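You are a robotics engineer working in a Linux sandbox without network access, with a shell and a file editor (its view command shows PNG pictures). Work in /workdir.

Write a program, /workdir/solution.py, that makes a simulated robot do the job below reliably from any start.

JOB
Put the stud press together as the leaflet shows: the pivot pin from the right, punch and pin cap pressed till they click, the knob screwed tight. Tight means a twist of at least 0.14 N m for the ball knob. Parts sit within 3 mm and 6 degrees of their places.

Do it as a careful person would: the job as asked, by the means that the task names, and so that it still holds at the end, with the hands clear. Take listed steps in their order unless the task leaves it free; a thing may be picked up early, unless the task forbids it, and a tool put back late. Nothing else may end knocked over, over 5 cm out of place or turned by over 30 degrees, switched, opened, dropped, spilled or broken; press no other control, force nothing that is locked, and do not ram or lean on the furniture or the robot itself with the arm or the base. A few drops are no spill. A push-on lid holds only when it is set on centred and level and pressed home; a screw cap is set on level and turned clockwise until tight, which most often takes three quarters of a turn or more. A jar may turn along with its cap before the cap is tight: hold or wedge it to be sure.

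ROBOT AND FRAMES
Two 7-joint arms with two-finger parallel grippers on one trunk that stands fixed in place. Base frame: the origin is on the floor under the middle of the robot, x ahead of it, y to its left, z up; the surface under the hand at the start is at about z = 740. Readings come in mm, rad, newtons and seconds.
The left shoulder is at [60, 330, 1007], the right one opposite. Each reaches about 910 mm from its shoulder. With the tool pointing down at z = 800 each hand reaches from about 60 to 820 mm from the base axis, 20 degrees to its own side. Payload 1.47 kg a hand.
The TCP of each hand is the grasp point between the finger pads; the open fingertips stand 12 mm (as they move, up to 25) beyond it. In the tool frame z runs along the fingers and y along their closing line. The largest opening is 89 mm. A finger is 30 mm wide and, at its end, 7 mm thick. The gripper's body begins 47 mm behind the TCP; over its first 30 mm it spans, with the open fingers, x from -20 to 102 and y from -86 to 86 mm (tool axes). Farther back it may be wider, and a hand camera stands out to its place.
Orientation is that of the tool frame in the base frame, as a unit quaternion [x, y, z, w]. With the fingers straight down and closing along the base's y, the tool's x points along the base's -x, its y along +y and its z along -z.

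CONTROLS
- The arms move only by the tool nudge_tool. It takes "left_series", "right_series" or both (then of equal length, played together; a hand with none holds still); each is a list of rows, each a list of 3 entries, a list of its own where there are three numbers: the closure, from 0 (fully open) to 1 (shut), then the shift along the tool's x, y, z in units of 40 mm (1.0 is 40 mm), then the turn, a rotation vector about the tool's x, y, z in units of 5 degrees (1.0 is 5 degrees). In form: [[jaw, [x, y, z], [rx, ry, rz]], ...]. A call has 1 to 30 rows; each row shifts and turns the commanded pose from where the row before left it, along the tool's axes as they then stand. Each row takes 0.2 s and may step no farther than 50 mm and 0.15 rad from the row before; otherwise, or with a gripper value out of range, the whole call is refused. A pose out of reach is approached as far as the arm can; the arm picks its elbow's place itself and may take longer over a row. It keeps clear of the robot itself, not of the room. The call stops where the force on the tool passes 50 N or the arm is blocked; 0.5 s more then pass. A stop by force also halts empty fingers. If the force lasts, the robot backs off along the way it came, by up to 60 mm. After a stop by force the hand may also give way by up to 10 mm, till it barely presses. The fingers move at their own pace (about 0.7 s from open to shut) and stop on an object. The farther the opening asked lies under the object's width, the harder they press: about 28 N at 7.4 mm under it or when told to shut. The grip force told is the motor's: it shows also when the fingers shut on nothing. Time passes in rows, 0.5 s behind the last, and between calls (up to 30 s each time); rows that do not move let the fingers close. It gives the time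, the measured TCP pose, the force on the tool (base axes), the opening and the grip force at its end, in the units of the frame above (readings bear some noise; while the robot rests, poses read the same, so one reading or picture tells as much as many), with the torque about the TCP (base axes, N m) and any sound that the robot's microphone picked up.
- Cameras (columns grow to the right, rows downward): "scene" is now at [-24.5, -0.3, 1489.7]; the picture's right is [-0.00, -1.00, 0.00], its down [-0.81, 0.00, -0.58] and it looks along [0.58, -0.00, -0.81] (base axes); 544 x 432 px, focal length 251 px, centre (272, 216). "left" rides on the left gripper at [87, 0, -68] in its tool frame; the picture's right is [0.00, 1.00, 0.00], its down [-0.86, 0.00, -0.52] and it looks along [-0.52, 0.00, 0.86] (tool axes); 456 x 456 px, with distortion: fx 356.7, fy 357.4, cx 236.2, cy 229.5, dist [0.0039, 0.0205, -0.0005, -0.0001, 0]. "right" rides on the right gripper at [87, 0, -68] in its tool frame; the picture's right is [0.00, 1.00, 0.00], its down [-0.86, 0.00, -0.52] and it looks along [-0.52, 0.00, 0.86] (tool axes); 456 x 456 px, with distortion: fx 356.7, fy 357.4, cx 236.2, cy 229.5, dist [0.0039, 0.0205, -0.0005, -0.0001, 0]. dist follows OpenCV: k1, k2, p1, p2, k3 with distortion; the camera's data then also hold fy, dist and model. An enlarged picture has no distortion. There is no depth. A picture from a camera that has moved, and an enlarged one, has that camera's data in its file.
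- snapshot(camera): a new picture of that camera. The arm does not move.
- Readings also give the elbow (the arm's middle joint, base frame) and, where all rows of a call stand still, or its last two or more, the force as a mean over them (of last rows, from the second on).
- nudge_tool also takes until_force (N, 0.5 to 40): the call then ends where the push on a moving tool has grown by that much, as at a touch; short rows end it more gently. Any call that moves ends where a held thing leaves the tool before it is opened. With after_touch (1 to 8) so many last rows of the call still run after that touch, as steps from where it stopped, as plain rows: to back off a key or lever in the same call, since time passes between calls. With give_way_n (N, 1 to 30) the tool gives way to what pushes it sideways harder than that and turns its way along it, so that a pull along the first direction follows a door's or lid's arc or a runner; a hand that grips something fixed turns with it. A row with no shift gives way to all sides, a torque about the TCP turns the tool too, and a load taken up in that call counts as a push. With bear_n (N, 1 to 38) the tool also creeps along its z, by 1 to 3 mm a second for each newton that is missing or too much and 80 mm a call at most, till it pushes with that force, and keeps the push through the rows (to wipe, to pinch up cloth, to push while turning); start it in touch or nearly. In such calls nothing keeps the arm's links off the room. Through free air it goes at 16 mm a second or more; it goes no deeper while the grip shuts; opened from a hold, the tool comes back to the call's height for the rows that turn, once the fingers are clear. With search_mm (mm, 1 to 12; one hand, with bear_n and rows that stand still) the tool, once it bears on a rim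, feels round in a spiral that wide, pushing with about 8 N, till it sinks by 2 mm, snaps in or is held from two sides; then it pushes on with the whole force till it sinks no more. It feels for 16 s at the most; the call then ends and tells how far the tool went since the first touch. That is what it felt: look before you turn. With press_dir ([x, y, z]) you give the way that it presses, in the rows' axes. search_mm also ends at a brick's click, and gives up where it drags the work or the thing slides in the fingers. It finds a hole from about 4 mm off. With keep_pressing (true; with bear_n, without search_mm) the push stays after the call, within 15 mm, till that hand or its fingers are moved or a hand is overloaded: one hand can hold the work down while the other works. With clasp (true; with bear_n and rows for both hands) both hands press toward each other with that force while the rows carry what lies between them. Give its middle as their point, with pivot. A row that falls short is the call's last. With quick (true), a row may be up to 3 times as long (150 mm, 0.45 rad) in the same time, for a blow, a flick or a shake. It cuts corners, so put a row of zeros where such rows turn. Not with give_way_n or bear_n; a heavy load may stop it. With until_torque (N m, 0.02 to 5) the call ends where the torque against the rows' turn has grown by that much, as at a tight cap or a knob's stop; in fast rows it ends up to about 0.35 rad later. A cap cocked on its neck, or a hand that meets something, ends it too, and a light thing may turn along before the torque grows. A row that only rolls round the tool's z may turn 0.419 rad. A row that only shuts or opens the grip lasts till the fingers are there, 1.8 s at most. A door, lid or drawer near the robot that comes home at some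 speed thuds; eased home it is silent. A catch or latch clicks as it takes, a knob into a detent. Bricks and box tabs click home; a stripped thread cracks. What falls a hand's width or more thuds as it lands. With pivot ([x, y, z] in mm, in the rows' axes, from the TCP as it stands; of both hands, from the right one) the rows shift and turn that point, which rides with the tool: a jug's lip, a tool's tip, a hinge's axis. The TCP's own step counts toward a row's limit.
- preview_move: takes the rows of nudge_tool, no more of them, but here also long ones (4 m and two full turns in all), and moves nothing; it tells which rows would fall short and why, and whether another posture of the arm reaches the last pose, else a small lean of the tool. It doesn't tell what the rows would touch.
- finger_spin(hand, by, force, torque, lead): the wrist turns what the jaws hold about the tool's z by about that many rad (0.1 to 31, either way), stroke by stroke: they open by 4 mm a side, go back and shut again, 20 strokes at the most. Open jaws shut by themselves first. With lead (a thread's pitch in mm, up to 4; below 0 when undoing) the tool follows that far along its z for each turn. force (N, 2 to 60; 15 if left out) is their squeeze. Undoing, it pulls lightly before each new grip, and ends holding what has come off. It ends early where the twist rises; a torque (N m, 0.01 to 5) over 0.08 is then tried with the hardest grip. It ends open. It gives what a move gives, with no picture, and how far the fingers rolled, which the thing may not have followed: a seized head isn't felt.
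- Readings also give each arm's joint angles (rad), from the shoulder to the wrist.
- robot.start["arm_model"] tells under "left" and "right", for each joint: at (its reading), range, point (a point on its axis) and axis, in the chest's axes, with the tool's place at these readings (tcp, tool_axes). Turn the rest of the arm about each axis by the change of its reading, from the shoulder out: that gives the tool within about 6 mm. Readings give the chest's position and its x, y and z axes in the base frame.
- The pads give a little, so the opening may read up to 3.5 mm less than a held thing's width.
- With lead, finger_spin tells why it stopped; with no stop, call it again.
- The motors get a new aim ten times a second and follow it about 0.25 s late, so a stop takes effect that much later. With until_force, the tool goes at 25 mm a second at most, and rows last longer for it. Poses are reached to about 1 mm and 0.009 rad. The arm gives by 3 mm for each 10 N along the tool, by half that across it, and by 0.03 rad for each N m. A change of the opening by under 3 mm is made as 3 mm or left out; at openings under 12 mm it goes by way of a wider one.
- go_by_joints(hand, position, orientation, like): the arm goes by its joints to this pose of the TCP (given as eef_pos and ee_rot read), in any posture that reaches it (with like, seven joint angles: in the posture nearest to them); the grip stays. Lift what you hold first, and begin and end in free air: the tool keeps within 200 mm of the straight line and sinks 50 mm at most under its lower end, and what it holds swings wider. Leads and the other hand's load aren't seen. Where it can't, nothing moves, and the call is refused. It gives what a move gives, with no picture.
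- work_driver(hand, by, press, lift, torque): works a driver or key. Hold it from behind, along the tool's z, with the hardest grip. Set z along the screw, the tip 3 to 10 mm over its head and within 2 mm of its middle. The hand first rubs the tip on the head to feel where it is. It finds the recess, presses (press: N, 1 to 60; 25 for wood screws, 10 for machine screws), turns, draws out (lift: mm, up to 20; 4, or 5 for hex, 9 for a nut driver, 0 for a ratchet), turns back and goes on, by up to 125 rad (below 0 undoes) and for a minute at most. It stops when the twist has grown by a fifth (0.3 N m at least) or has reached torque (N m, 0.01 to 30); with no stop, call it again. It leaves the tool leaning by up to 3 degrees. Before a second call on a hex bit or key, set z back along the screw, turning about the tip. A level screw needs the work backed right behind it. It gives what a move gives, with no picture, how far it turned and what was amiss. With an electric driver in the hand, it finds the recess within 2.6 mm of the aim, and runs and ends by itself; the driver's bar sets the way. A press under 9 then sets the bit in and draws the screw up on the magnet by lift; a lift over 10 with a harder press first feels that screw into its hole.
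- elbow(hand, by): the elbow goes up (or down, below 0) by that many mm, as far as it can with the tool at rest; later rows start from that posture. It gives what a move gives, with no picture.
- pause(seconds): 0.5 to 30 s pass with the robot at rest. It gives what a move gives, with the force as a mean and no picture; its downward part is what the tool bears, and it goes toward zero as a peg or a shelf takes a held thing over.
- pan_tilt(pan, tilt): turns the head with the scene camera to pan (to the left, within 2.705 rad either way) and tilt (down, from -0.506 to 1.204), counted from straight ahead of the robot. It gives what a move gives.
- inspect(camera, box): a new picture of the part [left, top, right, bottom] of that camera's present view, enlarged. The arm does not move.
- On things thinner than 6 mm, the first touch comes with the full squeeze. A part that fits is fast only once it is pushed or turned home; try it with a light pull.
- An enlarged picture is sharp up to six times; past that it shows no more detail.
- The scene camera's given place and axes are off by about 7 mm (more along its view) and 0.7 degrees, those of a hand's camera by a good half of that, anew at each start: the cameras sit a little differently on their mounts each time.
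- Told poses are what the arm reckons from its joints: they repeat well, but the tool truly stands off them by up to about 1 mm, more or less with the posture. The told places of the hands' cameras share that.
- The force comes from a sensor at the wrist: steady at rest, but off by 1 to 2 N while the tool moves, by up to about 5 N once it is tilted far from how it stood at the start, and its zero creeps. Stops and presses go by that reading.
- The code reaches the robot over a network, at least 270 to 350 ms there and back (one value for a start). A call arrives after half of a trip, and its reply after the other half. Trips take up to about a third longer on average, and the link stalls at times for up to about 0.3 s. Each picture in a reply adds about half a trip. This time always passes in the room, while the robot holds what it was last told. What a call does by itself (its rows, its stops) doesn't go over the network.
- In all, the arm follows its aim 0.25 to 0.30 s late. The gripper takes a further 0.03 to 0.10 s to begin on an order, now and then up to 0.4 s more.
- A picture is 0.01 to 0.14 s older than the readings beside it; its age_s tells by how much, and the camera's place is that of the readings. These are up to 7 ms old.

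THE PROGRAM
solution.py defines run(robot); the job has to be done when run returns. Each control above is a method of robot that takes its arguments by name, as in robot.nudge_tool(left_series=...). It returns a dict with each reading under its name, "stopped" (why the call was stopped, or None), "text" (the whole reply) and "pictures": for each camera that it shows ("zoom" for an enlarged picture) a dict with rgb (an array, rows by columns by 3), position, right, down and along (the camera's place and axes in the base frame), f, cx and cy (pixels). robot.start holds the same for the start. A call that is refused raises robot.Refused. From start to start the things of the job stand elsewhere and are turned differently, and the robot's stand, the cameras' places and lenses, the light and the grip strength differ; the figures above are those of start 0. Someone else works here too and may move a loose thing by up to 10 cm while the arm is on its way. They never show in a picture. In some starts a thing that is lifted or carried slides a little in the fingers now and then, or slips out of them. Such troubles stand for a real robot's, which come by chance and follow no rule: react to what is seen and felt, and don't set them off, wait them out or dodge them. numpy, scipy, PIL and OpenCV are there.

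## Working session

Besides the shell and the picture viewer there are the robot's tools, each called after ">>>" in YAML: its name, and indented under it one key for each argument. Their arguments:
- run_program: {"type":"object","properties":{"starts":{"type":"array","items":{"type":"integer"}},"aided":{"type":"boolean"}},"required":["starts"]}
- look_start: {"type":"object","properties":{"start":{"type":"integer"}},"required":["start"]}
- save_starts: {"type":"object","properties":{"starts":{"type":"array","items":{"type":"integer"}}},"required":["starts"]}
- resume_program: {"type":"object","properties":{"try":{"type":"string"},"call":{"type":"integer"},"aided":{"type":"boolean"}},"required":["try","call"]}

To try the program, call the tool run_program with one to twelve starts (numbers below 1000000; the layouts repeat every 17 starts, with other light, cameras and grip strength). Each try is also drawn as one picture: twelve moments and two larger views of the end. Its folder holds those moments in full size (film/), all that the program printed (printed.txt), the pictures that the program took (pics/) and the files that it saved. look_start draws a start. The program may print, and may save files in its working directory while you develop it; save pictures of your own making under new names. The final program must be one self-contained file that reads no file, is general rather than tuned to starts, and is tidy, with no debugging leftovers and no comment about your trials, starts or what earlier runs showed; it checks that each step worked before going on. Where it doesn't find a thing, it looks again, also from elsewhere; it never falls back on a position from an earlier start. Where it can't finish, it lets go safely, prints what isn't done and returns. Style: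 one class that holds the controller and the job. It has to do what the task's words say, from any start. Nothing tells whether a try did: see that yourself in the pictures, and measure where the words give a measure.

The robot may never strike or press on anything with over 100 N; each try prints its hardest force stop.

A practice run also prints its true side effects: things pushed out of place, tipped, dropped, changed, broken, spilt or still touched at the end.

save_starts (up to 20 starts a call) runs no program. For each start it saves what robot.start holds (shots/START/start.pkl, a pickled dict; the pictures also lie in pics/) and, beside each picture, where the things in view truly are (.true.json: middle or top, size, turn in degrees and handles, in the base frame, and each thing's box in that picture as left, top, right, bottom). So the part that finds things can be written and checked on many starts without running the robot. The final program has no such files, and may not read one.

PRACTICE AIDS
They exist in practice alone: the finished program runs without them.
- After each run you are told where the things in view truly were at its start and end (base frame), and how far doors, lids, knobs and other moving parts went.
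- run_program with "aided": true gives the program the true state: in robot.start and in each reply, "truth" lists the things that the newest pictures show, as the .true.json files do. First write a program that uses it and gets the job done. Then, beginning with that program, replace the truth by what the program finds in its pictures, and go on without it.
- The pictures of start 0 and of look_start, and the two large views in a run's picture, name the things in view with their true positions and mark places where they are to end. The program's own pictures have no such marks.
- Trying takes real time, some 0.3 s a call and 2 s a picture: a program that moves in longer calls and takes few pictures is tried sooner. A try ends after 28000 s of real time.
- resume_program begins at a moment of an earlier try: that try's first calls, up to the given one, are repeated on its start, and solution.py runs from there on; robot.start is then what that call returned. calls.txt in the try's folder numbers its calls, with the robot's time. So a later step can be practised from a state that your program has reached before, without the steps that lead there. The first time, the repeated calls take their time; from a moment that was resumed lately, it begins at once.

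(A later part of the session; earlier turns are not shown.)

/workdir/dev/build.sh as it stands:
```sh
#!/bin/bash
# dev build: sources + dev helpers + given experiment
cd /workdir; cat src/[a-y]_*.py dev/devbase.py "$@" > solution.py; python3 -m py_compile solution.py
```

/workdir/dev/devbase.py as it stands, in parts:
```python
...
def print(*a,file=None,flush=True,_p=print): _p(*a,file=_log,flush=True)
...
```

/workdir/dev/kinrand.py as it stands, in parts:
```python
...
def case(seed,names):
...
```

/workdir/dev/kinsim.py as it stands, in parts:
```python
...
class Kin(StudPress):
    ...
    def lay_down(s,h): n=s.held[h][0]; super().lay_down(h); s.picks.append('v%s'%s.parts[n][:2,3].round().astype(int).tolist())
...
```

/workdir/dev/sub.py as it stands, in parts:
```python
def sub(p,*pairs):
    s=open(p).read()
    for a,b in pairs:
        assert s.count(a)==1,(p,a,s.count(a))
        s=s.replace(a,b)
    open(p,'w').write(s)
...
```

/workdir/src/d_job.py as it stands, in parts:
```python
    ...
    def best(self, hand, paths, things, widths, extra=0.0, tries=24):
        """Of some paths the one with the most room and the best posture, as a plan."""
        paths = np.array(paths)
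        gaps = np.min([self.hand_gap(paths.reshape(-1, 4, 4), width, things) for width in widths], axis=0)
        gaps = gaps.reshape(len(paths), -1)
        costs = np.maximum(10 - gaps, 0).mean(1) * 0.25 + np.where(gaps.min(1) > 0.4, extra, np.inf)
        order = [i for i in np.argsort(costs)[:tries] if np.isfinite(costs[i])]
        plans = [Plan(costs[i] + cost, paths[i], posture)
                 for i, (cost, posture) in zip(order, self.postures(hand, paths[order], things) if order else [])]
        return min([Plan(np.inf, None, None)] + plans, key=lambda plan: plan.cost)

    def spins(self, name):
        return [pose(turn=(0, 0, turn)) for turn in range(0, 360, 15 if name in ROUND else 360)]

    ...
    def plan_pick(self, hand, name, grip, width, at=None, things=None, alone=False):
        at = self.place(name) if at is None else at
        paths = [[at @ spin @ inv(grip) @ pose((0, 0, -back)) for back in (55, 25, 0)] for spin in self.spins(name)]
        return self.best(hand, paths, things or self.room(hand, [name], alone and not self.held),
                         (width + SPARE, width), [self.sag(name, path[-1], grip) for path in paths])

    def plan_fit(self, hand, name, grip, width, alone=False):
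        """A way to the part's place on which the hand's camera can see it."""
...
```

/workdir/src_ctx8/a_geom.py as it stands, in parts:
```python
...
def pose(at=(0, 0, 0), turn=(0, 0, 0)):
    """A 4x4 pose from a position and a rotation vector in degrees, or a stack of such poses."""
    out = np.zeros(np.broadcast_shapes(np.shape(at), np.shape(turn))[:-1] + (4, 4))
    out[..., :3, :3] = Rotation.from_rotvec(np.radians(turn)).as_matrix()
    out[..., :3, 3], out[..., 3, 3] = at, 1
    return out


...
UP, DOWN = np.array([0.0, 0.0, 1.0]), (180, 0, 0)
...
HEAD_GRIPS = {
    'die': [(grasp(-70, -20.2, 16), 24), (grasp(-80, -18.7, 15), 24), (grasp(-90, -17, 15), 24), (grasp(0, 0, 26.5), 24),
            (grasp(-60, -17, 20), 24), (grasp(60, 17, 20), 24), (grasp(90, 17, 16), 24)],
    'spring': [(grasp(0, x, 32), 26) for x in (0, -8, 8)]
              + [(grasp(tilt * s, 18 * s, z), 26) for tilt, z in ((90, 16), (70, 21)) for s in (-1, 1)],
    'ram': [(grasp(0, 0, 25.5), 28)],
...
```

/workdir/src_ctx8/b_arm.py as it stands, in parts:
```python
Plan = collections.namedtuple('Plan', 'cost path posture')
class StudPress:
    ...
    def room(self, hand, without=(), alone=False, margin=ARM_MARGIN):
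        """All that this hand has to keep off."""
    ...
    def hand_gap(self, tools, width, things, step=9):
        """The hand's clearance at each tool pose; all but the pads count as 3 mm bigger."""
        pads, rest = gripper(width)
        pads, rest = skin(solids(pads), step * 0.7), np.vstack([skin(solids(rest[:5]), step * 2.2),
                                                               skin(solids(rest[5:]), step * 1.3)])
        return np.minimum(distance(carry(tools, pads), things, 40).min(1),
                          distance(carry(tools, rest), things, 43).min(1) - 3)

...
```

```bash
cd /workdir && cat dev/devbase.py dev/e8.py dev/sum.sh dev/l.sh dev/sub.py dev/kinrand.py dev/kinsim.py
```

```text
import time as _time, pickle as _pickle
from PIL import Image as _Image
_T0=_time.time()
NAMES={'press frame':'frame','cup die':'die','return spring':'spring','press ram':'ram','stud punch':'punch','press lever':'lever','pivot pin':'pin','pin cap':'cap','ball knob':'knob'}
_log=open('log.txt','a')
def log(*a):
    print(*[np.round(x,2).tolist() if isinstance(x,(np.ndarray,float,np.floating)) else x for x in a],file=_log,flush=True)
def print(*a,file=None,flush=True,_p=print): _p(*a,file=_log,flush=True)
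class Dev(StudPress):
    def call(self,control,**k):
        self.n=getattr(self,'n',0)+1
        try: r=super().call(control,**k)
        except self.robot.Refused as e:
            log(f'#{self.n}',control,'REFUSED',e); self.n-=1; raise
        hs=[k['hand']] if 'hand' in k else [h for h in self.hands if h+'_series' in k]
        for h in hs:
            known=('time','left_','right_','chest','head pan','left joints','right joints')
            extra=[l for l in r['text'].split('\n') if not l.startswith(known)]
            log(f'#{self.n} t{r["time"]:.0f}',control[:5],h[0],self.tool(h)[:3,3].round(1),'w',self.width(h),'F',self.force(h).round(1),{a:np.round(b,2).tolist() for a,b in k.items() if a not in('hand','position','orientation','like','left_series','right_series')} or '',
                ('dq',round(float(abs(self.joints(h)-k['like']).max()),2),self.joints(h).round(1).tolist()) if 'like' in k else '',' | '.join(extra))
        for h in self.hands:
            p=self.tool(h)[:3,3]; o=self.__dict__.setdefault('lastp',{}).get(h,p); self.lastp[h]=p
            if h not in hs and control=='nudge_tool' and norm(p-o)>1.2: log('   idle',h[0],p.round(1),'moved',(p-o).round(1),'F',self.force(h).round(1))
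        if not hs: log(f'#{self.n}',control,k.get('camera',''))
        for t in r.get('truth',[]):
            self.truth=getattr(self,'truth',{}); self.truth[t['name']]=t
        return r
    def note(self,*a):
        try: self.note_(*a)
        except Exception as e: log('NOTE FAILED',repr(e))
    def note_(self,name,views,at,rough,fine,ev,sh):
        m=lambda T: carry(T,MIDDLES[name]); self.k=getattr(self,'k',0)+1
        t=[t for n,t in getattr(self,'truth',{}).items() if NAMES.get(n)==name]
        log(f'  M{self.k}',name,''.join(v.camera[0] for v in views),'at',fine[:3,3].round(1),'ax',fine[:3,2].round(3).tolist(),'d',(m(fine)-m(at)).round(1),round(float(angle(at[:3,2],fine[:3,2])),1),'r-f',round(float(norm(m(fine)-m(rough))),1),'ev',ev,'sh',sh if sh is not ev else '',
            ('true',(np.array(t[0]['centre'])-self.S0[:3,3]).tolist(),t[0]['tilt']) if t and hasattr(self,'S0') else '')
        ims=[]
        for v in views[-4:]:
            im=np.clip(v.rgb-2,0,255).astype(np.uint8).copy(); E=self.eye(v)
            for nm,T,col in ((name,fine,(255,0,255)),('frame',self.frame,(0,255,255)))[:1 if name=='frame' else 2]:
                p=carry(T,outline(LOOKS[nm][0],(inv(T)@E)[:3,3],1.0)[0]); p=p[cover(p,E[:3,3],self.screens(v,nm)+(solids(SHAPES[name],fine) if nm=='frame' and name!='frame' else []),1.5)==0]
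                u=project(v,carry(inv(E),p)); u=np.round(u[inside(v,u)]).astype(int); im[u[:,1],u[:,0]]=col
            if im.shape[0]>500:
                u=project(v,carry(inv(E),m(fine))).astype(int); im=np.array(_Image.fromarray(im).crop((u[0]-220,u[1]-220,u[0]+220,u[1]+220)))
            ims.append(np.pad(im,((0,456-im.shape[0]),(0,0),(0,0))))
        if ims: _Image.fromarray(np.hstack(ims)).save(f'M{self.k:02d}_{name}.jpg',quality=92)
    def checkpoint(self,name):
        dump(self,f's_{name}.pkl'); log('CHECKPOINT',name,self.n,round(_time.time()-_T0),'cpu',round(_time.process_time()),'MB',__import__('resource').getrusage(0).ru_maxrss//1024)
    def true_station(self):
        self.truth={t['name']:t for t in self.robot.start['truth']}
        c=self.truth['press frame']['centre']; return pose((c[0]-10,c[1],749))
    def true_pos(self,name):
        t=[t for n,t in self.truth.items() if NAMES.get(n)==name][0]
        return np.array(t['centre'])-self.S0[:3,3],t['yaw'],t['tilt']
    def see(self,name=None,box=None):
        if box is None:
            r=self.call('snapshot',camera='scene')
        else: r=self.call('inspect',camera='scene',box=box)
        if name: log('  TRUE',name,*self.true_pos(name))
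    def zoom(self,cam,point,radius):
        if cam=='scene':
            p=self.robot.start['pictures']['scene']; C=np.eye(4); C[:3,:3]=np.c_[p['right'],p['down'],p['along']]; C[:3,3]=p['position']; C=inv(self.S0)@C; W,H=544,432
        else: p=self.robot.start['pictures'][cam]; C=self.tool(cam)@CAMERA; W=H=456
        x,y,z=carry(inv(C),np.array([point],float))[0]; u,v,r=p['cx']+p['f']*x/z,p['cy']+p['f']*y/z,p['f']*radius/z
        b=[int(np.clip(a,0,m)) for a,m in zip((u-r,v-r,u+r,v+r),(W,H,W,H))]
        return self.call('inspect',camera=cam,box=b)
    def true_parts(self):
        self.parts=dict(SOCKETS)
        for n,(h,turn) in {'ram':(10,(0,0,0)),'spring':(0,DOWN),'cap':(0,DOWN),'knob':(0,DOWN)}.items():
            self.parts[n]=pose(self.true_pos(n)[0]*[1,1,0]+[0,0,h],turn)
        c,yaw,_=self.true_pos('lever')
        self.parts['lever']=pose((c[0],c[1],10),(0,0,yaw+90))@pose((83.5,0,0),(0,180,0))
def pack(v):
    d=dict(vars(v)); d['maps']={}; d.pop('image'); d['rgb']=cv2.imencode('.png',np.clip(v.rgb-1.5,0,255).astype(np.uint8))[1]; return d
def dump(s,name):
    d={k:v for k,v in s.__dict__.items() if k not in('robot','read','templates','sightings','views','plain')}
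    d['read']={k:v for k,v in s.read.items() if k!='pictures'}; d['views']=[pack(v) for v in s.views]
    d['plain']={k:pack(v) for k,v in s.plain.items()}
    _pickle.dump(d,open(name,'wb'))

def unpack(d):
    v=SimpleNamespace(**d); v.rgb=cv2.imdecode(v.rgb,1).astype(np.float32)+2; v.image=np.sqrt(v.rgb*(120/np.median(v.rgb)))*16; return v
def resumed(robot,path):
    d=_pickle.load(open(path,'rb')); now=dict(robot.start)
    robot.start.update({k:d['read'][k] for k in('arm_model','chest axes','chest position')}); robot.start['pictures']={}
    s=Dev(robot); s.__dict__.update(d); s.n0=s.n; s.k=0; s.views=[unpack(v) for v in s.views]; s.plain={k:unpack(v) for k,v in s.plain.items()}
    return s
def run(robot):
    s=Dev(robot)
    if 'truth' in robot.start: s.S0=s.true_station()
    s.run()
#!/bin/bash
# summary of a batch
for d in /workdir/runs/$1*; do echo "== $(basename $d) $(tail -n 3 $d/printed.txt | cut -c1-200)"; grep -E "^At the|CHECKP|While|Not fitted|put together|twist|FAILED|TORQUES|crack|thud|REFUSED" $d/log.txt | sed 's/CHECKPOINT \([a-z]*\) \([0-9]*\) .*MB \([0-9]*\)/\1@\2/; s/^#\([0-9]*\) .*finge.*stopped:/#\1 spin:/; s/ go_by_joints REFUSED.*/REF/; s/   idle.*moved/idle/' | cut -c1-160 | tr '\n' ';'; echo " MB $(grep CHECKP $d/log.txt | tail -1 | sed 's/.*MB//')"; done
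#!/bin/bash
# compact log: l.sh run from [to]
F="$2" W=${W:-230} /workdir/dev/last.sh $1 | grep -v "go_by.*dq[0-9.]*$" | sed "s/{'until_force': \([0-9.]*\)}/uf\1/; s/stopped in row/st/; s/ r-f [0-9.]*//; s/nudge //; s/: force$//" | awk -v to="${3:-NEVER}" 'NR>2 && $0 ~ to {exit} {print}'
def sub(p,*pairs):
    s=open(p).read()
    for a,b in pairs:
        assert s.count(a)==1,(p,a,s.count(a))
        s=s.replace(a,b)
    open(p,'w').write(s)
def between(p,a,b):
    s=open(p).read(); i=s.index(a); return s[i:s.index(b,i)]
# random displaced / fallen parts: can their step be done?   kinrand.py seed secs [names]   env UP=1: only moved (same tilt)
import os,io,contextlib
exec(open('/workdir/dev/kinsim.py').read().split("V=False")[0])
class Done(Exception): pass
def case(seed,names):
    rng=np.random.default_rng(seed); ORDER=list(SHAPES)
    n=rng.integers(17); name=rng.choice(names or ORDER); s=kin(n); step='lever' if name=='pin' else name
    for k in ORDER[:ORDER.index(step)]: s.parts[k]=GOALS[k]; s.done.append(k)
    old=s.parts.pop(name); mid=carry(old,MIDDLES[name]); up=os.environ.get('UP')
    for _ in range(500):
        a,r=rng.uniform(0,6.3),rng.uniform(20,100) if up else rng.uniform(0,70); spot=mid[:2]+r*np.array([np.cos(a),np.sin(a)])
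        rests=s.resting(name,spot[None],[rng.uniform(0,360)]); k=np.argmin(abs(rests[:,2,2]-old[2,2])) if up else rng.integers(len(rests)); at=rests[k].astype(float); tilt=LOOKS[name][3][k]
        if up and name=='lever': at=pose(np.r_[spot-mid[:2],0])@old
        if name=='ram' and tilt in(65,45,180) and not up: continue
        P=carry(at,skin(solids(SHAPES[name]),4))
        obst=[t for t in s.fixtures() if t[2][1]<200]+solids(NEIGHBOURS+s.leaflet)
        gap=distance(P,obst).min()
        if gap>8 and distance(P,solids(BOARD)).min()>-0.6: break
    s.parts[name]=at
    def cp(x): raise Done
    s.checkpoint=cp; s.info=f"{seed} {name} {tilt} L{n} {spot.round().astype(int).tolist()} yaw {round(np.degrees(np.arctan2(at[1,0],at[0,0])))} gap {gap:.0f}"
    return s,name
if __name__=='__main__':
    seed=int(sys.argv[1]); t0=time.time()
    while time.time()-t0<float(sys.argv[2]):
        s,name=case(seed,sys.argv[3:]); seed+=1; t=time.time(); o=io.StringIO()
        try:
            with contextlib.redirect_stdout(o): s.assemble(); r='FAIL'
        except Done: r='ok'
        msg=[l.strip()[7:] for l in o.getvalue().split('\n') if l]
        print(r,s.info,''.join(s.picks)[:60],round(time.time()-t),sorted(set(msg))[:3] or '',flush=True)
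import sys,time
exec(open('/workdir/dev/offl.py').read())
class Kin(StudPress):
    """kinematics only; vision is perfect"""
    def setq(s,h,q,T=None):
        T=s.station[h]@(s.forward(h,q[None])[0][0] if T is None else T)
        s.read[h+'_joint angles']=q.tolist(); s.read[h+'_eef_pos']=T[:3,3].tolist(); s.read[h+'_ee_rot']=Rotation.from_matrix(T[:3,:3]).as_quat().tolist()
    def ik(s,h,T,q):
        lim=s.limits; s.limits=lambda h: np.transpose(s.robot.start['arm_model'][h]['range'])+np.array([[0.05],[-0.05]])
        q2,e=s.inverse(h,T[None],q[None],25); del s.limits
        if e[0]==0: print('   IK MISS',h,T[:3,3].round()); 
        return q2[0]
    def call(s,c,**k):
        s.n=getattr(s,'n',0)+1; stop=None
        if c=='go_by_joints':
            h=k['hand']; T=np.eye(4); T[:3,:3]=Rotation.from_quat(k['orientation']).as_matrix(); T[:3,3]=k['position']; T=inv(s.station[h])@T
            s.setq(h,s.ik(h,T,np.array(k['like'])),T)
        elif c=='nudge_tool':
            for h in s.hands:
                for jaw,d,r in k.get(h+'_series',[]):
                    T=s.tool(h)@pose(np.array(d)*40,np.array(r)*5); s.setq(h,s.ik(h,T,s.joints(h)),T)
                    s.read[h+'_grip_width']=max(89*(1-jaw),s.want.get(h,0))
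            if 'left_series' in k and 'right_series' in k: s.clicks+=1
        elif c=='finger_spin': stop='twist'
        return dict(stopped=stop,text='')
    want={}
    def pick(s,h,name,grip,width):
        i=[i for i,g in enumerate(HEAD_GRIPS[name]+STEM_GRIPS.get(name,[])) if g[0] is grip]
        s.picks.append(h[0]+str(i[0])); s.want={**s.want,h:width}; super().pick(h,name,grip,width)
    def lay_down(s,h): n=s.held[h][0]; super().lay_down(h); s.picks.append('v%s'%s.parts[n][:2,3].round().astype(int).tolist())
    def let_go(s,h,back=50): s.want={**s.want,h:0}; super().let_go(h,back)
    def force(s,h): return np.zeros(3)
    def twist(s,h): return 1
    def resists(s,h,w): return True
    def slide(s,h,T,step=20,**o):
        if o.get('until_force')==3 and abs(T[2,3]-s.tool(h)[2,3]+90)<0.01: return False
        return super().slide(h,T,step,**o)
    def measure(s,name,*a,**k): return np.ones(1)
    def check(s,name,short=0): s.parts[name]=s.goals[name]
    def survey(s): pass
    def follow_frame(s): pass
    def lose(s,name,t): raise RuntimeError(t)
    def checkpoint(s,name): s.out.append(f"{name}:{''.join(s.picks)}:{time.time()-s.t:.0f}"); s.t=time.time(); s.picks=[]
    def route(s,h,g,m):
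        t=time.time(); w=super().route(h,g,m)
        if time.time()-t>5: print('   slow route',h,len(w),round(time.time()-t,1))
        return w
def kin(n):
    s=Kin(Fake(n)); t=truth(n); c=t['press frame']['centre']; S=s.S0=pose((c[0]-10,c[1],749)); s.station=dict.fromkeys(s.station,S); s.picks=[]; s.out=[]; s.t=time.time()
    s.parts,s.leaflet=pickle.load(open('/workdir/dev/layouts.pkl','rb'))[n]; s.ready=True
    s.parts={k:s.settled(k,v) for k,v in s.parts.items()}
    for h in s.hands: s.open_to(h,89); s.park(h)
    return s
V=False
if __name__=='__main__':
    for n in map(int,sys.argv[1:]):
        s=kin(n); t0=time.time(); s.assemble(); s.clear()
        print(n,' '.join(s.out),s.n,round(time.time()-t0),flush=True)
```

```bash
cd /workdir && cat > /tmp/e1.py <<'EOF'
exec(open('dev/sub.py').read())
sub('src/d_job.py',("""        paths = np.array(paths)
        gaps = np.min([self.hand_gap(paths.reshape""","""        if not len(paths):
            return Plan(np.inf, None, None)
        paths = np.array(paths)
        gaps = np.min([self.hand_gap(paths.reshape"""))
EOF
python3 /tmp/e1.py; cat dev/offl.py | head -30; export OMP_NUM_THREADS=1; timeout 500 python3 dev/kinrand.py 100 400 pin
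```

```text
exec(open('/workdir/dev/fake.py').read())
import time
from PIL import Image
np.set_printoptions(precision=2,suppress=True,linewidth=170)
NAMES={'cup die':'die','return spring':'spring','press ram':'ram','stud punch':'punch','press lever':'lever','pivot pin':'pin','pin cap':'cap','ball knob':'knob','stud press leaflet':'leaflet','press frame':'press'}
def load(n,run='016'):
    st,V,T=pickle.load(open(f'/workdir/runs/{run}_start{n}/views.pkl','rb'))
    r=Fake(0); r.start=st; s=StudPress(r); T={NAMES[k]:v for k,v in T.items() if k in NAMES}
    c=T['press']['centre']; S=s.S0=pose((c[0]-10,c[1],749)); s.T=T
    s.station={k:S for k in ('left','right','scene')}; P=[]
    for cam,told,f,c,rgb,read,_ in V:
        s.read=read
        P.append(picture(cam,dict(position=told[:3,3],right=told[:3,0],down=told[:3,1],along=told[:3,2],f=f,cx=c[0]+.5,cy=c[1]+.5,rgb=rgb),sum((moved(s.body(h),S) for h in s.hands),[])))
        P[-1].raw=rgb; P[-1].tool={h:S@s.tool(h) for h in s.hands}
    return s,P
def draw(s,view,items,crop=None,scale=2,name='press'):
    im=cv2.resize(np.ascontiguousarray(getattr(view,'raw',view.rgb.astype(np.uint8))),None,fx=scale,fy=scale,interpolation=cv2.INTER_CUBIC)
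    E=s.eye(view)
    for shapes,at in items:
        p,_=outline(shapes,(inv(at)@E)[:3,3],2.0); p=carry(at,p); p=p[cover(p,E[:3,3],s.screens(view,name))==0]
        for u in (project(view, carry(inv(E),p))+.5)*scale-.5:
            if 0<=u[0]<im.shape[1]-1 and 0<=u[1]<im.shape[0]-1: im[int(u[1]+.5),int(u[0]+.5)]=(255,0,255)
    if crop is not None:
        u=(project(view, carry(inv(E),np.array(crop[0],float)))*scale).astype(int); r=crop[1]
        im=np.array(Image.fromarray(im).crop((u[0]-r,u[1]-r,u[0]+r,u[1]+r)))
    return im
def sheet(ims,cols,out='/tmp/m.png'):
    w=max(i.shape[1] for i in ims); h=max(i.shape[0] for i in ims)
    M=Image.new('RGB',(w*cols,h*((len(ims)+cols-1)//cols)))
    for k,i in enumerate(ims): M.paste(Image.fromarray(i),(w*(k%cols),h*(k//cols)))
FAIL 100 pin 0 L13 [95, -229] yaw -1 gap 8 r5l1r5l1v[-57, 100]r3v[-94, 103]l0r3v[-68, 100] 49 ['lever: no hand can take the pin.', 'lever: no room to fit the pin.']
FAIL 101 pin 0 L5 [110, -237] yaw 169 gap 16 r5l1r5l1v[-69, 147]r3v[-69, -103]l0 45 ['lever: no hand can take the pin.']
FAIL 102 pin 0 L7 [59, -150] yaw -166 gap 19 l5r1v[90, -195]l0v[-108, -100] 20 ['lever: no hand can take the pin.']
FAIL 103 pin 0 L9 [133, -193] yaw 119 gap 8 l5r1v[90, -195]l0v[-108, -100] 20 ['lever: no hand can take the pin.']
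FAIL 104 pin 0 L11 [52, -158] yaw -95 gap 11 l5r1v[90, -195]l0v[-108, -100] 20 ['lever: no hand can take the pin.']
FAIL 105 pin 100 L4 [99, -145] yaw 136 gap 12  12 ['lever: no hand can take the pin.']
FAIL 106 pin 0 L9 [137, -179] yaw 144 gap 12 l5r1v[90, -195]l0v[-108, -100] 19 ['lever: no hand can take the pin.']
FAIL 107 pin 100 L1 [118, -145] yaw 83 gap 25  11 ['lever: no hand can take the pin.']
FAIL 108 pin 100 L0 [112, -237] yaw 104 gap 17  11 ['lever: no hand can take the pin.']
FAIL 109 pin 100 L9 [119, -239] yaw 119 gap 11  11 ['lever: no hand can take the pin.']
FAIL 110 pin 0 L10 [78, -146] yaw -18 gap 15 l5r1v[90, -195]l0v[-108, -100] 19 ['lever: no hand can take the pin.']
FAIL 111 pin 0 L8 [57, -157] yaw -118 gap 12 l5r1v[90, -195]l0v[-108, -100] 20 ['lever: no hand can take the pin.']
FAIL 112 pin 0 L3 [122, -241] yaw 6 gap 17 r5l1r5l0 22 ['lever: no room to lay the pin down.']
FAIL 113 pin 0 L4 [138, -181] yaw 176 gap 13 l5r1v[90, -195]l0v[-108, -100] 19 ['lever: no hand can take the pin.']
FAIL 114 pin 0 L2 [144, -187] yaw -8 gap 19 r5l1r5l1v[-44, 122]r3v[-19, 122]l0 45 ['lever: no hand can take the pin.']
FAIL 115 pin 0 L10 [70, -234] yaw -53 gap 13 r5l1r5l1v[-69, 122]r3v[-82, 100]l0 47 ['lever: no hand can take the pin.']
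FAIL 116 pin 0 L4 [139, -241] yaw -18 gap 17 r5l1r5l1v[90, -195] 33 ['lever: no hand can take the pin.']
```

```bash
cd /workdir && grep -l "left the tool" runs/*/log.txt | while read f; do echo "== $f"; grep -n -B2 -A1 "left the tool" $f | cut -c1-210; done
```

```text
== runs/014_start10/log.txt
71-#54 t88 nudge r [-85.6, 105.6, 94.8] w 39.2 F [0.6, 0.0, 0.4]   
72-#55 t89 nudge r [-85.5, 105.4, 95.1] w 18.8 F [0.2, -0.9, 0.3]   
73:#56 t91 nudge r [-85.6, 105.0, 140.9] w 0.0 F [0.1, 0.2, 0.4]   stopped in row 3 (right hand): the held thing left the tool; the commanded pose is now the measured one
74-#57 t94 go_by r [-85.5, 105.6, 211.6] w 0.0 F [0.4, -0.2, 0.2]  ('dq', 0.03, [1.4, 0.3, -0.6, 1.7, 0.2, 1.2, -2.3]) 
== runs/019_start10/log.txt
119-#105 t204 nudge r [30.9, 176.5, 30.8] w 46.0 F [0.4, 0.0, 0.0]   
120-#106 t206 nudge r [30.8, 176.5, 30.7] w 25.2 F [0.1, -0.2, 0.0]   
121:#107 t207 nudge r [30.5, 175.7, 85.1] w 0.0 F [0.5, -0.1, -0.6]   stopped in row 3 (right hand): the held thing left the tool; the commanded pose is now the measured one
== runs/037_start16/log.txt
316-#277 t535 nudge l [14.4, -115.9, 26.7] w 32.4 F [-0.2, -0.1, 0.1] {'until_force': 7}  
317-#278 t536 nudge l [14.3, -115.9, 27.0] w 12.0 F [-0.3, -0.3, -0.0]   
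318:#279 t538 nudge l [13.9, -115.9, 82.2] w 0.0 F [-0.2, -0.2, -0.2]   stopped in row 3 (left hand): the held thing left the tool; the commanded pose is now the measured one
== runs/039_start43/log.txt
167-#146 t279 nudge l [180.7, 143.5, 43.1] w 31.4 F [-0.2, -0.8, -0.7] {'until_force': 7}  
168-#147 t281 nudge l [180.5, 143.6, 43.2] w 18.9 F [-0.3, -0.9, -0.3]   
169:#148 t282 nudge l [180.0, 143.9, 97.8] w 0.0 F [-0.2, -0.9, -0.6]   stopped in row 3 (left hand): the held thing left the tool; the commanded pose is now the measured one
170-At the ram: the ram slipped out.
== runs/040_start34/log.txt
159-#138 t254 nudge l [46.2, 151.0, 96.2] w 30.7 F [0.5, -0.0, 0.1] {'until_force': 7}  
160-#139 t255 nudge l [45.9, 150.8, 95.9] w 18.8 F [0.1, 0.6, 0.1]   
161:#140 t257 nudge l [45.7, 151.3, 151.5] w 0.0 F [0.1, 0.1, -0.1]   stopped in row 3 (left hand): the held thing left the tool; the commanded pose is now the measured one
162-At the ram: the ram slipped out.
== runs/042_start62/log.txt
338-#297 t570 nudge r [89.7, -194.9, 68.6] w 31.9 F [0.2, 0.5, 2.4] {'until_force': 7}  
339-#298 t572 nudge r [89.8, -195.2, 69.3] w 19.8 F [-0.6, 0.0, 4.7]   
340:#299 t573 nudge r [89.7, -195.3, 124.8] w 0.0 F [0.3, 0.0, 0.4]   stopped in row 3 (right hand): the held thing left the tool; the commanded pose is now the measured one
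341-At the lever: the pin slipped out.
== runs/042_start63/log.txt
148-#129 t250 nudge r [-205.9, 70.6, 18.4] w 30.7 F [0.0, 0.2, 0.1] {'until_force': 7}  
149-#130 t252 nudge r [-206.0, 70.6, 18.6] w 18.3 F [0.0, 0.2, 0.8]   
150:#131 t253 nudge r [-206.1, 69.7, 73.8] w 0.0 F [-0.2, -0.2, 0.1]   stopped in row 3 (right hand): the held thing left the tool; the commanded pose is now the measured one
151-At the ram: the ram slipped out.
--
393-#345 t659 nudge r [89.4, -194.6, 67.7] w 32.5 F [0.0, 0.2, 0.2] {'until_force': 7}  
394-#346 t661 nudge r [89.6, -194.7, 68.0] w 19.5 F [0.8, -0.0, 0.4]   
395:#347 t663 nudge r [89.2, -194.9, 123.2] w 0.0 F [-0.0, -0.3, 0.0]   stopped in row 3 (right hand): the held thing left the tool; the commanded pose is now the measured one
396-At the lever: the pin slipped out.
```

```bash
cd /workdir && export OMP_NUM_THREADS=1; cat > /tmp/t1.py <<'EOF'
import sys; sys.argv=['x']
exec(open('/workdir/dev/kinrand.py').read().split("if __name__=='__main__':")[0])
for seed in (105,107,108,109):
    s,name=case(seed,['pin']); print(s.info, s.parts['pin'][:3,2:].round(2).T)
    for h in s.hands:
        for k,(g,w) in enumerate(HEAD_GRIPS['pin']):
            at=s.parts['pin']; paths=np.array([[at @ spin @ inv(g) @ pose((0, 0, -back)) for back in (55, 25, 0)] for spin in s.spins('pin')])
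            th=s.room(h,['pin'],True)
            gaps=np.min([s.hand_gap(paths.reshape(-1,4,4),ww,th) for ww in (w,w+12)],0).reshape(-1,3).min(1)
            print(h,k,gaps.max().round(1),s.plan_pick(h,'pin',g,w,alone=True).cost, s.plan_fit(h,'pin',g,w,True).cost)
EOF
timeout 300 python3 /tmp/t1.py
```

```text
105 pin 100 L4 [99, -145] yaw 136 gap 12 [[   0.69    0.71   -0.17]
 [  94.67 -150.16    9.9 ]]
left 0 -36.6 inf inf
left 1 -9.6 inf 1.397991769772806
left 2 -11.1 inf 3.3893289137671743
left 3 -9.7 inf 1.0183318410899689
left 4 -9.7 inf 3.186872640169402
right 0 -36.6 inf 1.059850897476696
right 1 -9.6 inf 1.3177579272606463
right 2 -11.1 inf 3.055798664005314
right 3 -9.7 inf 1.0777128187351077
right 4 -9.7 inf 2.9523545972364826
107 pin 100 L1 [118, -145] yaw 83 gap 25 [[   0.98   -0.13   -0.17]
 [ 111.44 -144.43    9.9 ]]
left 0 -18.8 inf inf
left 1 -2.0 inf 1.4082149912262865
left 2 -2.0 inf 3.392250335198476
left 3 -1.9 inf 1.0302879630961748
left 4 -1.9 inf 3.1388259355587267
right 0 -18.8 inf 1.0517174011386685
right 1 -2.0 inf 1.3365116660253573
right 2 -2.0 inf 3.0417659997950093
right 3 -1.9 inf 1.2378526513030335
right 4 -1.9 inf 2.9385242731970496
108 pin 100 L0 [112, -237] yaw 104 gap 17 [[   0.96    0.23   -0.17]
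 [ 105.08 -238.18    9.9 ]]
left 0 -36.0 inf inf
left 1 -8.3 inf 1.4302863565620483
left 2 -8.3 inf 3.4630648460758477
left 3 -7.2 inf 1.0565670281614719
left 4 -7.2 inf 3.171004665900962
right 0 -36.0 inf 1.0620669729385006
right 1 -8.3 inf 1.3300174465257801
right 2 -8.3 inf 3.035974093620836
right 3 -7.2 inf 1.2320178779515598
right 4 -7.2 inf 2.9366915090520163
109 pin 100 L9 [119, -239] yaw 119 gap 11 [[   0.86    0.48   -0.17]
 [ 113.14 -242.06    9.9 ]]
left 0 -38.1 inf inf
left 1 -14.3 inf 1.3980405118767236
left 2 -14.3 inf 3.3897798174958274
left 3 -13.0 inf 1.0183156029834848
left 4 -13.0 inf 3.1872943812178027
right 0 -38.1 inf 1.059884837750935
right 1 -14.3 inf 1.3159363734524996
right 2 -14.3 inf 3.055820338760019
right 3 -13.0 inf 1.0770980550510207
right 4 -13.0 inf 2.9523627745563896
```

```bash
cd /workdir && export OMP_NUM_THREADS=1; cat > /tmp/e1.py <<'EOF'
exec(open('dev/sub.py').read())
sub('dev/kinsim.py',("""n=s.held[h][0]; super().lay_down(h); s.picks""","""n=s.held[h][0]; super().lay_down(h); s.parts[n]=pose(UP*2.5)@s.parts[n]; s.picks"""))
EOF
python3 /tmp/e1.py; (timeout 560 python3 dev/kinrand.py 100 450 pin > /tmp/a.txt &  timeout 560 python3 dev/kinrand.py 200 450 die punch cap knob spring ram lever > /tmp/b.txt; wait); cat /tmp/a.txt /tmp/b.txt
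```

```text
FAIL 100 pin 0 L13 [95, -229] yaw -1 gap 8 r5l1r5l1v[-57, 100]r1v[-57, 100]l0 47 ['lever: no hand can take the pin.']
FAIL 101 pin 0 L5 [110, -237] yaw 169 gap 16 r5l1r5l1v[-69, 147]r1v[-94, -103]l0r1v[-50, -118]r3v[-81, -1 50 ['lever: no hand can take the pin.', 'lever: no room to fit the pin.']
ok 102 pin 0 L7 [59, -150] yaw -166 gap 19 l5r1v[90, -195]l0r0 10 
ok 103 pin 0 L9 [133, -193] yaw 119 gap 8 l5r1v[90, -195]l0r0 10 
ok 104 pin 0 L11 [52, -158] yaw -95 gap 11 l5r1v[90, -195]l0r0 10 
FAIL 105 pin 100 L4 [99, -145] yaw 136 gap 12  12 ['lever: no hand can take the pin.']
ok 106 pin 0 L9 [137, -179] yaw 144 gap 12 l5r1v[90, -195]l0r0 10 
FAIL 107 pin 100 L1 [118, -145] yaw 83 gap 25  13 ['lever: no hand can take the pin.']
FAIL 108 pin 100 L0 [112, -237] yaw 104 gap 17  12 ['lever: no hand can take the pin.']
FAIL 109 pin 100 L9 [119, -239] yaw 119 gap 11  12 ['lever: no hand can take the pin.']
ok 110 pin 0 L10 [78, -146] yaw -18 gap 15 l5r1v[90, -195]l0r0 11 
ok 111 pin 0 L8 [57, -157] yaw -118 gap 12 l5r1v[90, -195]l0r0 11 
FAIL 112 pin 0 L3 [122, -241] yaw 6 gap 17 r5l1r5l0 23 ['lever: no room to lay the pin down.']
ok 113 pin 0 L4 [138, -181] yaw 176 gap 13 l5r1v[90, -195]l0r0 11 
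FAIL 114 pin 0 L2 [144, -187] yaw -8 gap 19 r5l1r5l1v[-44, 122]r1v[-68, -100]l0 45 ['lever: no hand can take the pin.']
FAIL 115 pin 0 L10 [70, -234] yaw -53 gap 13 r5l1r5l1v[-69, 122]r1v[-68, 100]l0 44 ['lever: no hand can take the pin.']
ok 116 pin 0 L4 [139, -241] yaw -18 gap 17 r5l1r5l1v[90, -195]r0v[90, -195]l0r0 27 
FAIL 117 pin 0 L2 [106, -159] yaw -50 gap 10 l5r1v[-68, -100]l0 26 ['lever: no hand can take the pin.']
FAIL 118 pin 0 L6 [85, -152] yaw -13 gap 17 r5l1r5l1v[-43, 100]r1v[-69, 103]l0 45 ['lever: no hand can take the pin.']
ok 119 pin 0 L7 [95, -158] yaw -113 gap 11 r5l1r5l1v[-68, 100]r1v[90, -195]l0r0 27 
FAIL 200 spring 90 L0 [169, 100] yaw 64 gap 47  12 ['spring: no hand can take the spring.']
ok 201 lever -90 L5 [100, -129] yaw -165 gap 16 l7r4l6r0 8 
ok 202 cap 180 L3 [-94, 169] yaw -113 gap 80 l0 6 
ok 203 ram 0 L5 [-81, 166] yaw 9 gap 38 l1r0 6 
ok 204 knob 180 L12 [5, 113] yaw 81 gap 41 l0 3 
ok 205 lever 180 L9 [31, -112] yaw 13 gap 27 l0r0 5 
ok 206 lever -90 L9 [45, -103] yaw -179 gap 28 l7r0v[90, -195]r0v[90, -195]r4l6r0 18 ['lever: no room to fit the pin.']
FAIL 207 punch 90 L1 [47, -138] yaw -4 gap 13  6 ['punch: no hand can take the punch.']
ok 208 lever -90 L15 [-88, -105] yaw -20 gap 24 l7r4l6r0 7 
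FAIL 209 punch 90 L11 [44, -147] yaw -83 gap 16  6 ['punch: no hand can take the punch.']
ok 210 ram 0 L4 [136, 107] yaw 109 gap 28 l1r0 5 
FAIL 211 knob 107 L2 [-127, 104] yaw -129 gap 37  6 ['knob: no hand can take the knob.']
FAIL 212 spring 90 L0 [160, 134] yaw -77 gap 52  9 ['spring: no hand can take the spring.']
ok 213 spring 180 L2 [-68, 224] yaw -6 gap 45 l1 4 
FAIL 214 die 120 L0 [24, -145] yaw 15 gap 8  10 ['die: no hand can take the die.']
ok 215 lever 180 L14 [-17, -120] yaw -161 gap 29 l0r0 6 
ok 216 lever -90 L16 [45, -122] yaw 167 gap 26 l9r0l8r0 9 
ok 217 lever 180 L12 [16, -112] yaw -18 gap 23 l0r0 6 
ok 218 lever 180 L9 [-4, -84] yaw -173 gap 11 l2r0 6 
ok 219 spring 180 L2 [-67, 218] yaw 62 gap 41 l1 4 
ok 220 lever 180 L13 [45, -126] yaw -8 gap 31 l0r0 6 
ok 221 knob 180 L6 [-10, 223] yaw -119 gap 42 l0 3 
ok 222 cap 0 L6 [-44, 179] yaw -48 gap 18 r13l0 14 
ok 223 lever -90 L5 [147, -134] yaw 180 gap 35 l9r0l8r0 8 
ok 224 knob 180 L14 [-62, 175] yaw 39 gap 80 l0 3 
ok 225 spring 180 L14 [9, 129] yaw -154 gap 37 l1 4 
FAIL 226 spring 90 L15 [160, 151] yaw 17 gap 55  11 ['spring: no hand can take the spring.']
ok 227 knob 180 L6 [-17, 161] yaw 134 gap 69 l0 3 
ok 228 spring 180 L11 [-21, 190] yaw -152 gap 25 l1 4 
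ok 229 lever 180 L9 [24, -108] yaw -8 gap 34 l0r0 6 
FAIL 230 die 90 L10 [-84, -202] yaw -3 gap 26  9 ['die: no hand can take the die.']
ok 231 knob 180 L3 [21, 88] yaw 147 gap 16 r0 3 
ok 232 spring 180 L11 [-78, 171] yaw 133 gap 23 l1 4 
ok 233 die 0 L1 [-71, -240] yaw -122 gap 16 l7r0 4 
ok 234 ram 0 L7 [136, 230] yaw -46 gap 39 l1r0 6 
ok 235 knob 180 L11 [-124, 156] yaw 36 gap 80 l0 3 
ok 236 ram 0 L9 [166, 198] yaw -96 gap 26 l1r0 6 
FAIL 237 knob 107 L13 [-163, 191] yaw -6 gap 80  4 ['knob: no hand can take the knob.']
ok 238 cap 0 L11 [19, 185] yaw -147 gap 58 r13l0 14 
FAIL 239 die 120 L14 [-18, -145] yaw 148 gap 12  9 ['die: no hand can take the die.']
ok 240 spring 180 L15 [178, 109] yaw 169 gap 62 l1 3 
FAIL 241 punch 115 L7 [3, -154] yaw 153 gap 12  6 ['punch: no hand can take the punch.']
ok 242 die 0 L12 [-38, -238] yaw -49 gap 15 r7l0 5 
ok 243 knob 107 L15 [-40, 95] yaw -27 gap 15 l5v[-50, 125]l0 5 
FAIL 244 die 90 L16 [-38, -234] yaw -89 gap 11  9 ['die: no hand can take the die.']
ok 245 cap 0 L16 [-32, 216] yaw 41 gap 45 r13l0 16 
FAIL 246 punch 115 L12 [12, -145] yaw -101 gap 18  6 ['punch: no hand can take the punch.']
ok 247 ram 0 L5 [-134, 204] yaw -86 gap 76 l1r0 5 
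ok 248 spring 180 L8 [124, 85] yaw -168 gap 17 l1 3 
ok 249 lever 180 L12 [81, -118] yaw 14 gap 32 l0r0 5 
FAIL 250 punch 90 L6 [73, -233] yaw 8 gap 12  5 ['punch: no hand can take the punch.']
ok 251 knob 180 L1 [-68, 157] yaw 134 gap 80 l0 2 
ok 252 knob 180 L14 [-117, 123] yaw -154 gap 52 l0 3 
FAIL 253 punch 90 L9 [25, -240] yaw 112 gap 16  5 ['punch: no hand can take the punch.']
ok 254 knob 180 L4 [-40, 171] yaw 65 gap 80 l0 2 
ok 255 ram 0 L2 [-13, 128] yaw -151 gap 26 l1r0 5 
ok 256 ram 0 L7 [203, 226] yaw 168 gap 38 l1r0 5 
ok 257 ram 0 L12 [-185, 38] yaw -22 gap 66 l1r0 5 
ok 258 cap 90 L8 [53, 200] yaw 41 gap 52 l10 4 
ok 259 spring 90 L3 [-166, 130] yaw -121 gap 80 l3 3 
ok 260 lever 90 L16 [33, -106] yaw 177 gap 37 l6r0 5 
ok 261 cap 90 L8 [-42, 210] yaw 65 gap 62 l10 4 
ok 262 ram 93 L12 [-244, 85] yaw 81 gap 80 r2l0 4 
ok 263 cap 180 L14 [-164, 171] yaw -148 gap 80 l0 5 
ok 264 cap 90 L1 [-169, 162] yaw 12 gap 65 l10 6 
FAIL 265 cap 180 L12 [-78, 256] yaw -79 gap 17  16 ['cap: no hand can take the cap.']
FAIL 266 punch 115 L6 [57, -146] yaw 56 gap 13  6 ['punch: no hand can take the punch.']
ok 267 spring 180 L9 [-155, 222] yaw 8 gap 75 r1 3 
ok 268 lever -90 L11 [-55, -125] yaw -148 gap 12 l7r4l6r0 10 
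ok 269 cap 90 L15 [-118, 192] yaw -42 gap 42 l10 4 
ok 270 cap 0 L9 [-29, 130] yaw 97 gap 65 r13l0 14 
```

```bash
cd /workdir && dev/build.sh dev/e8.py
```

```text
(no output)
```

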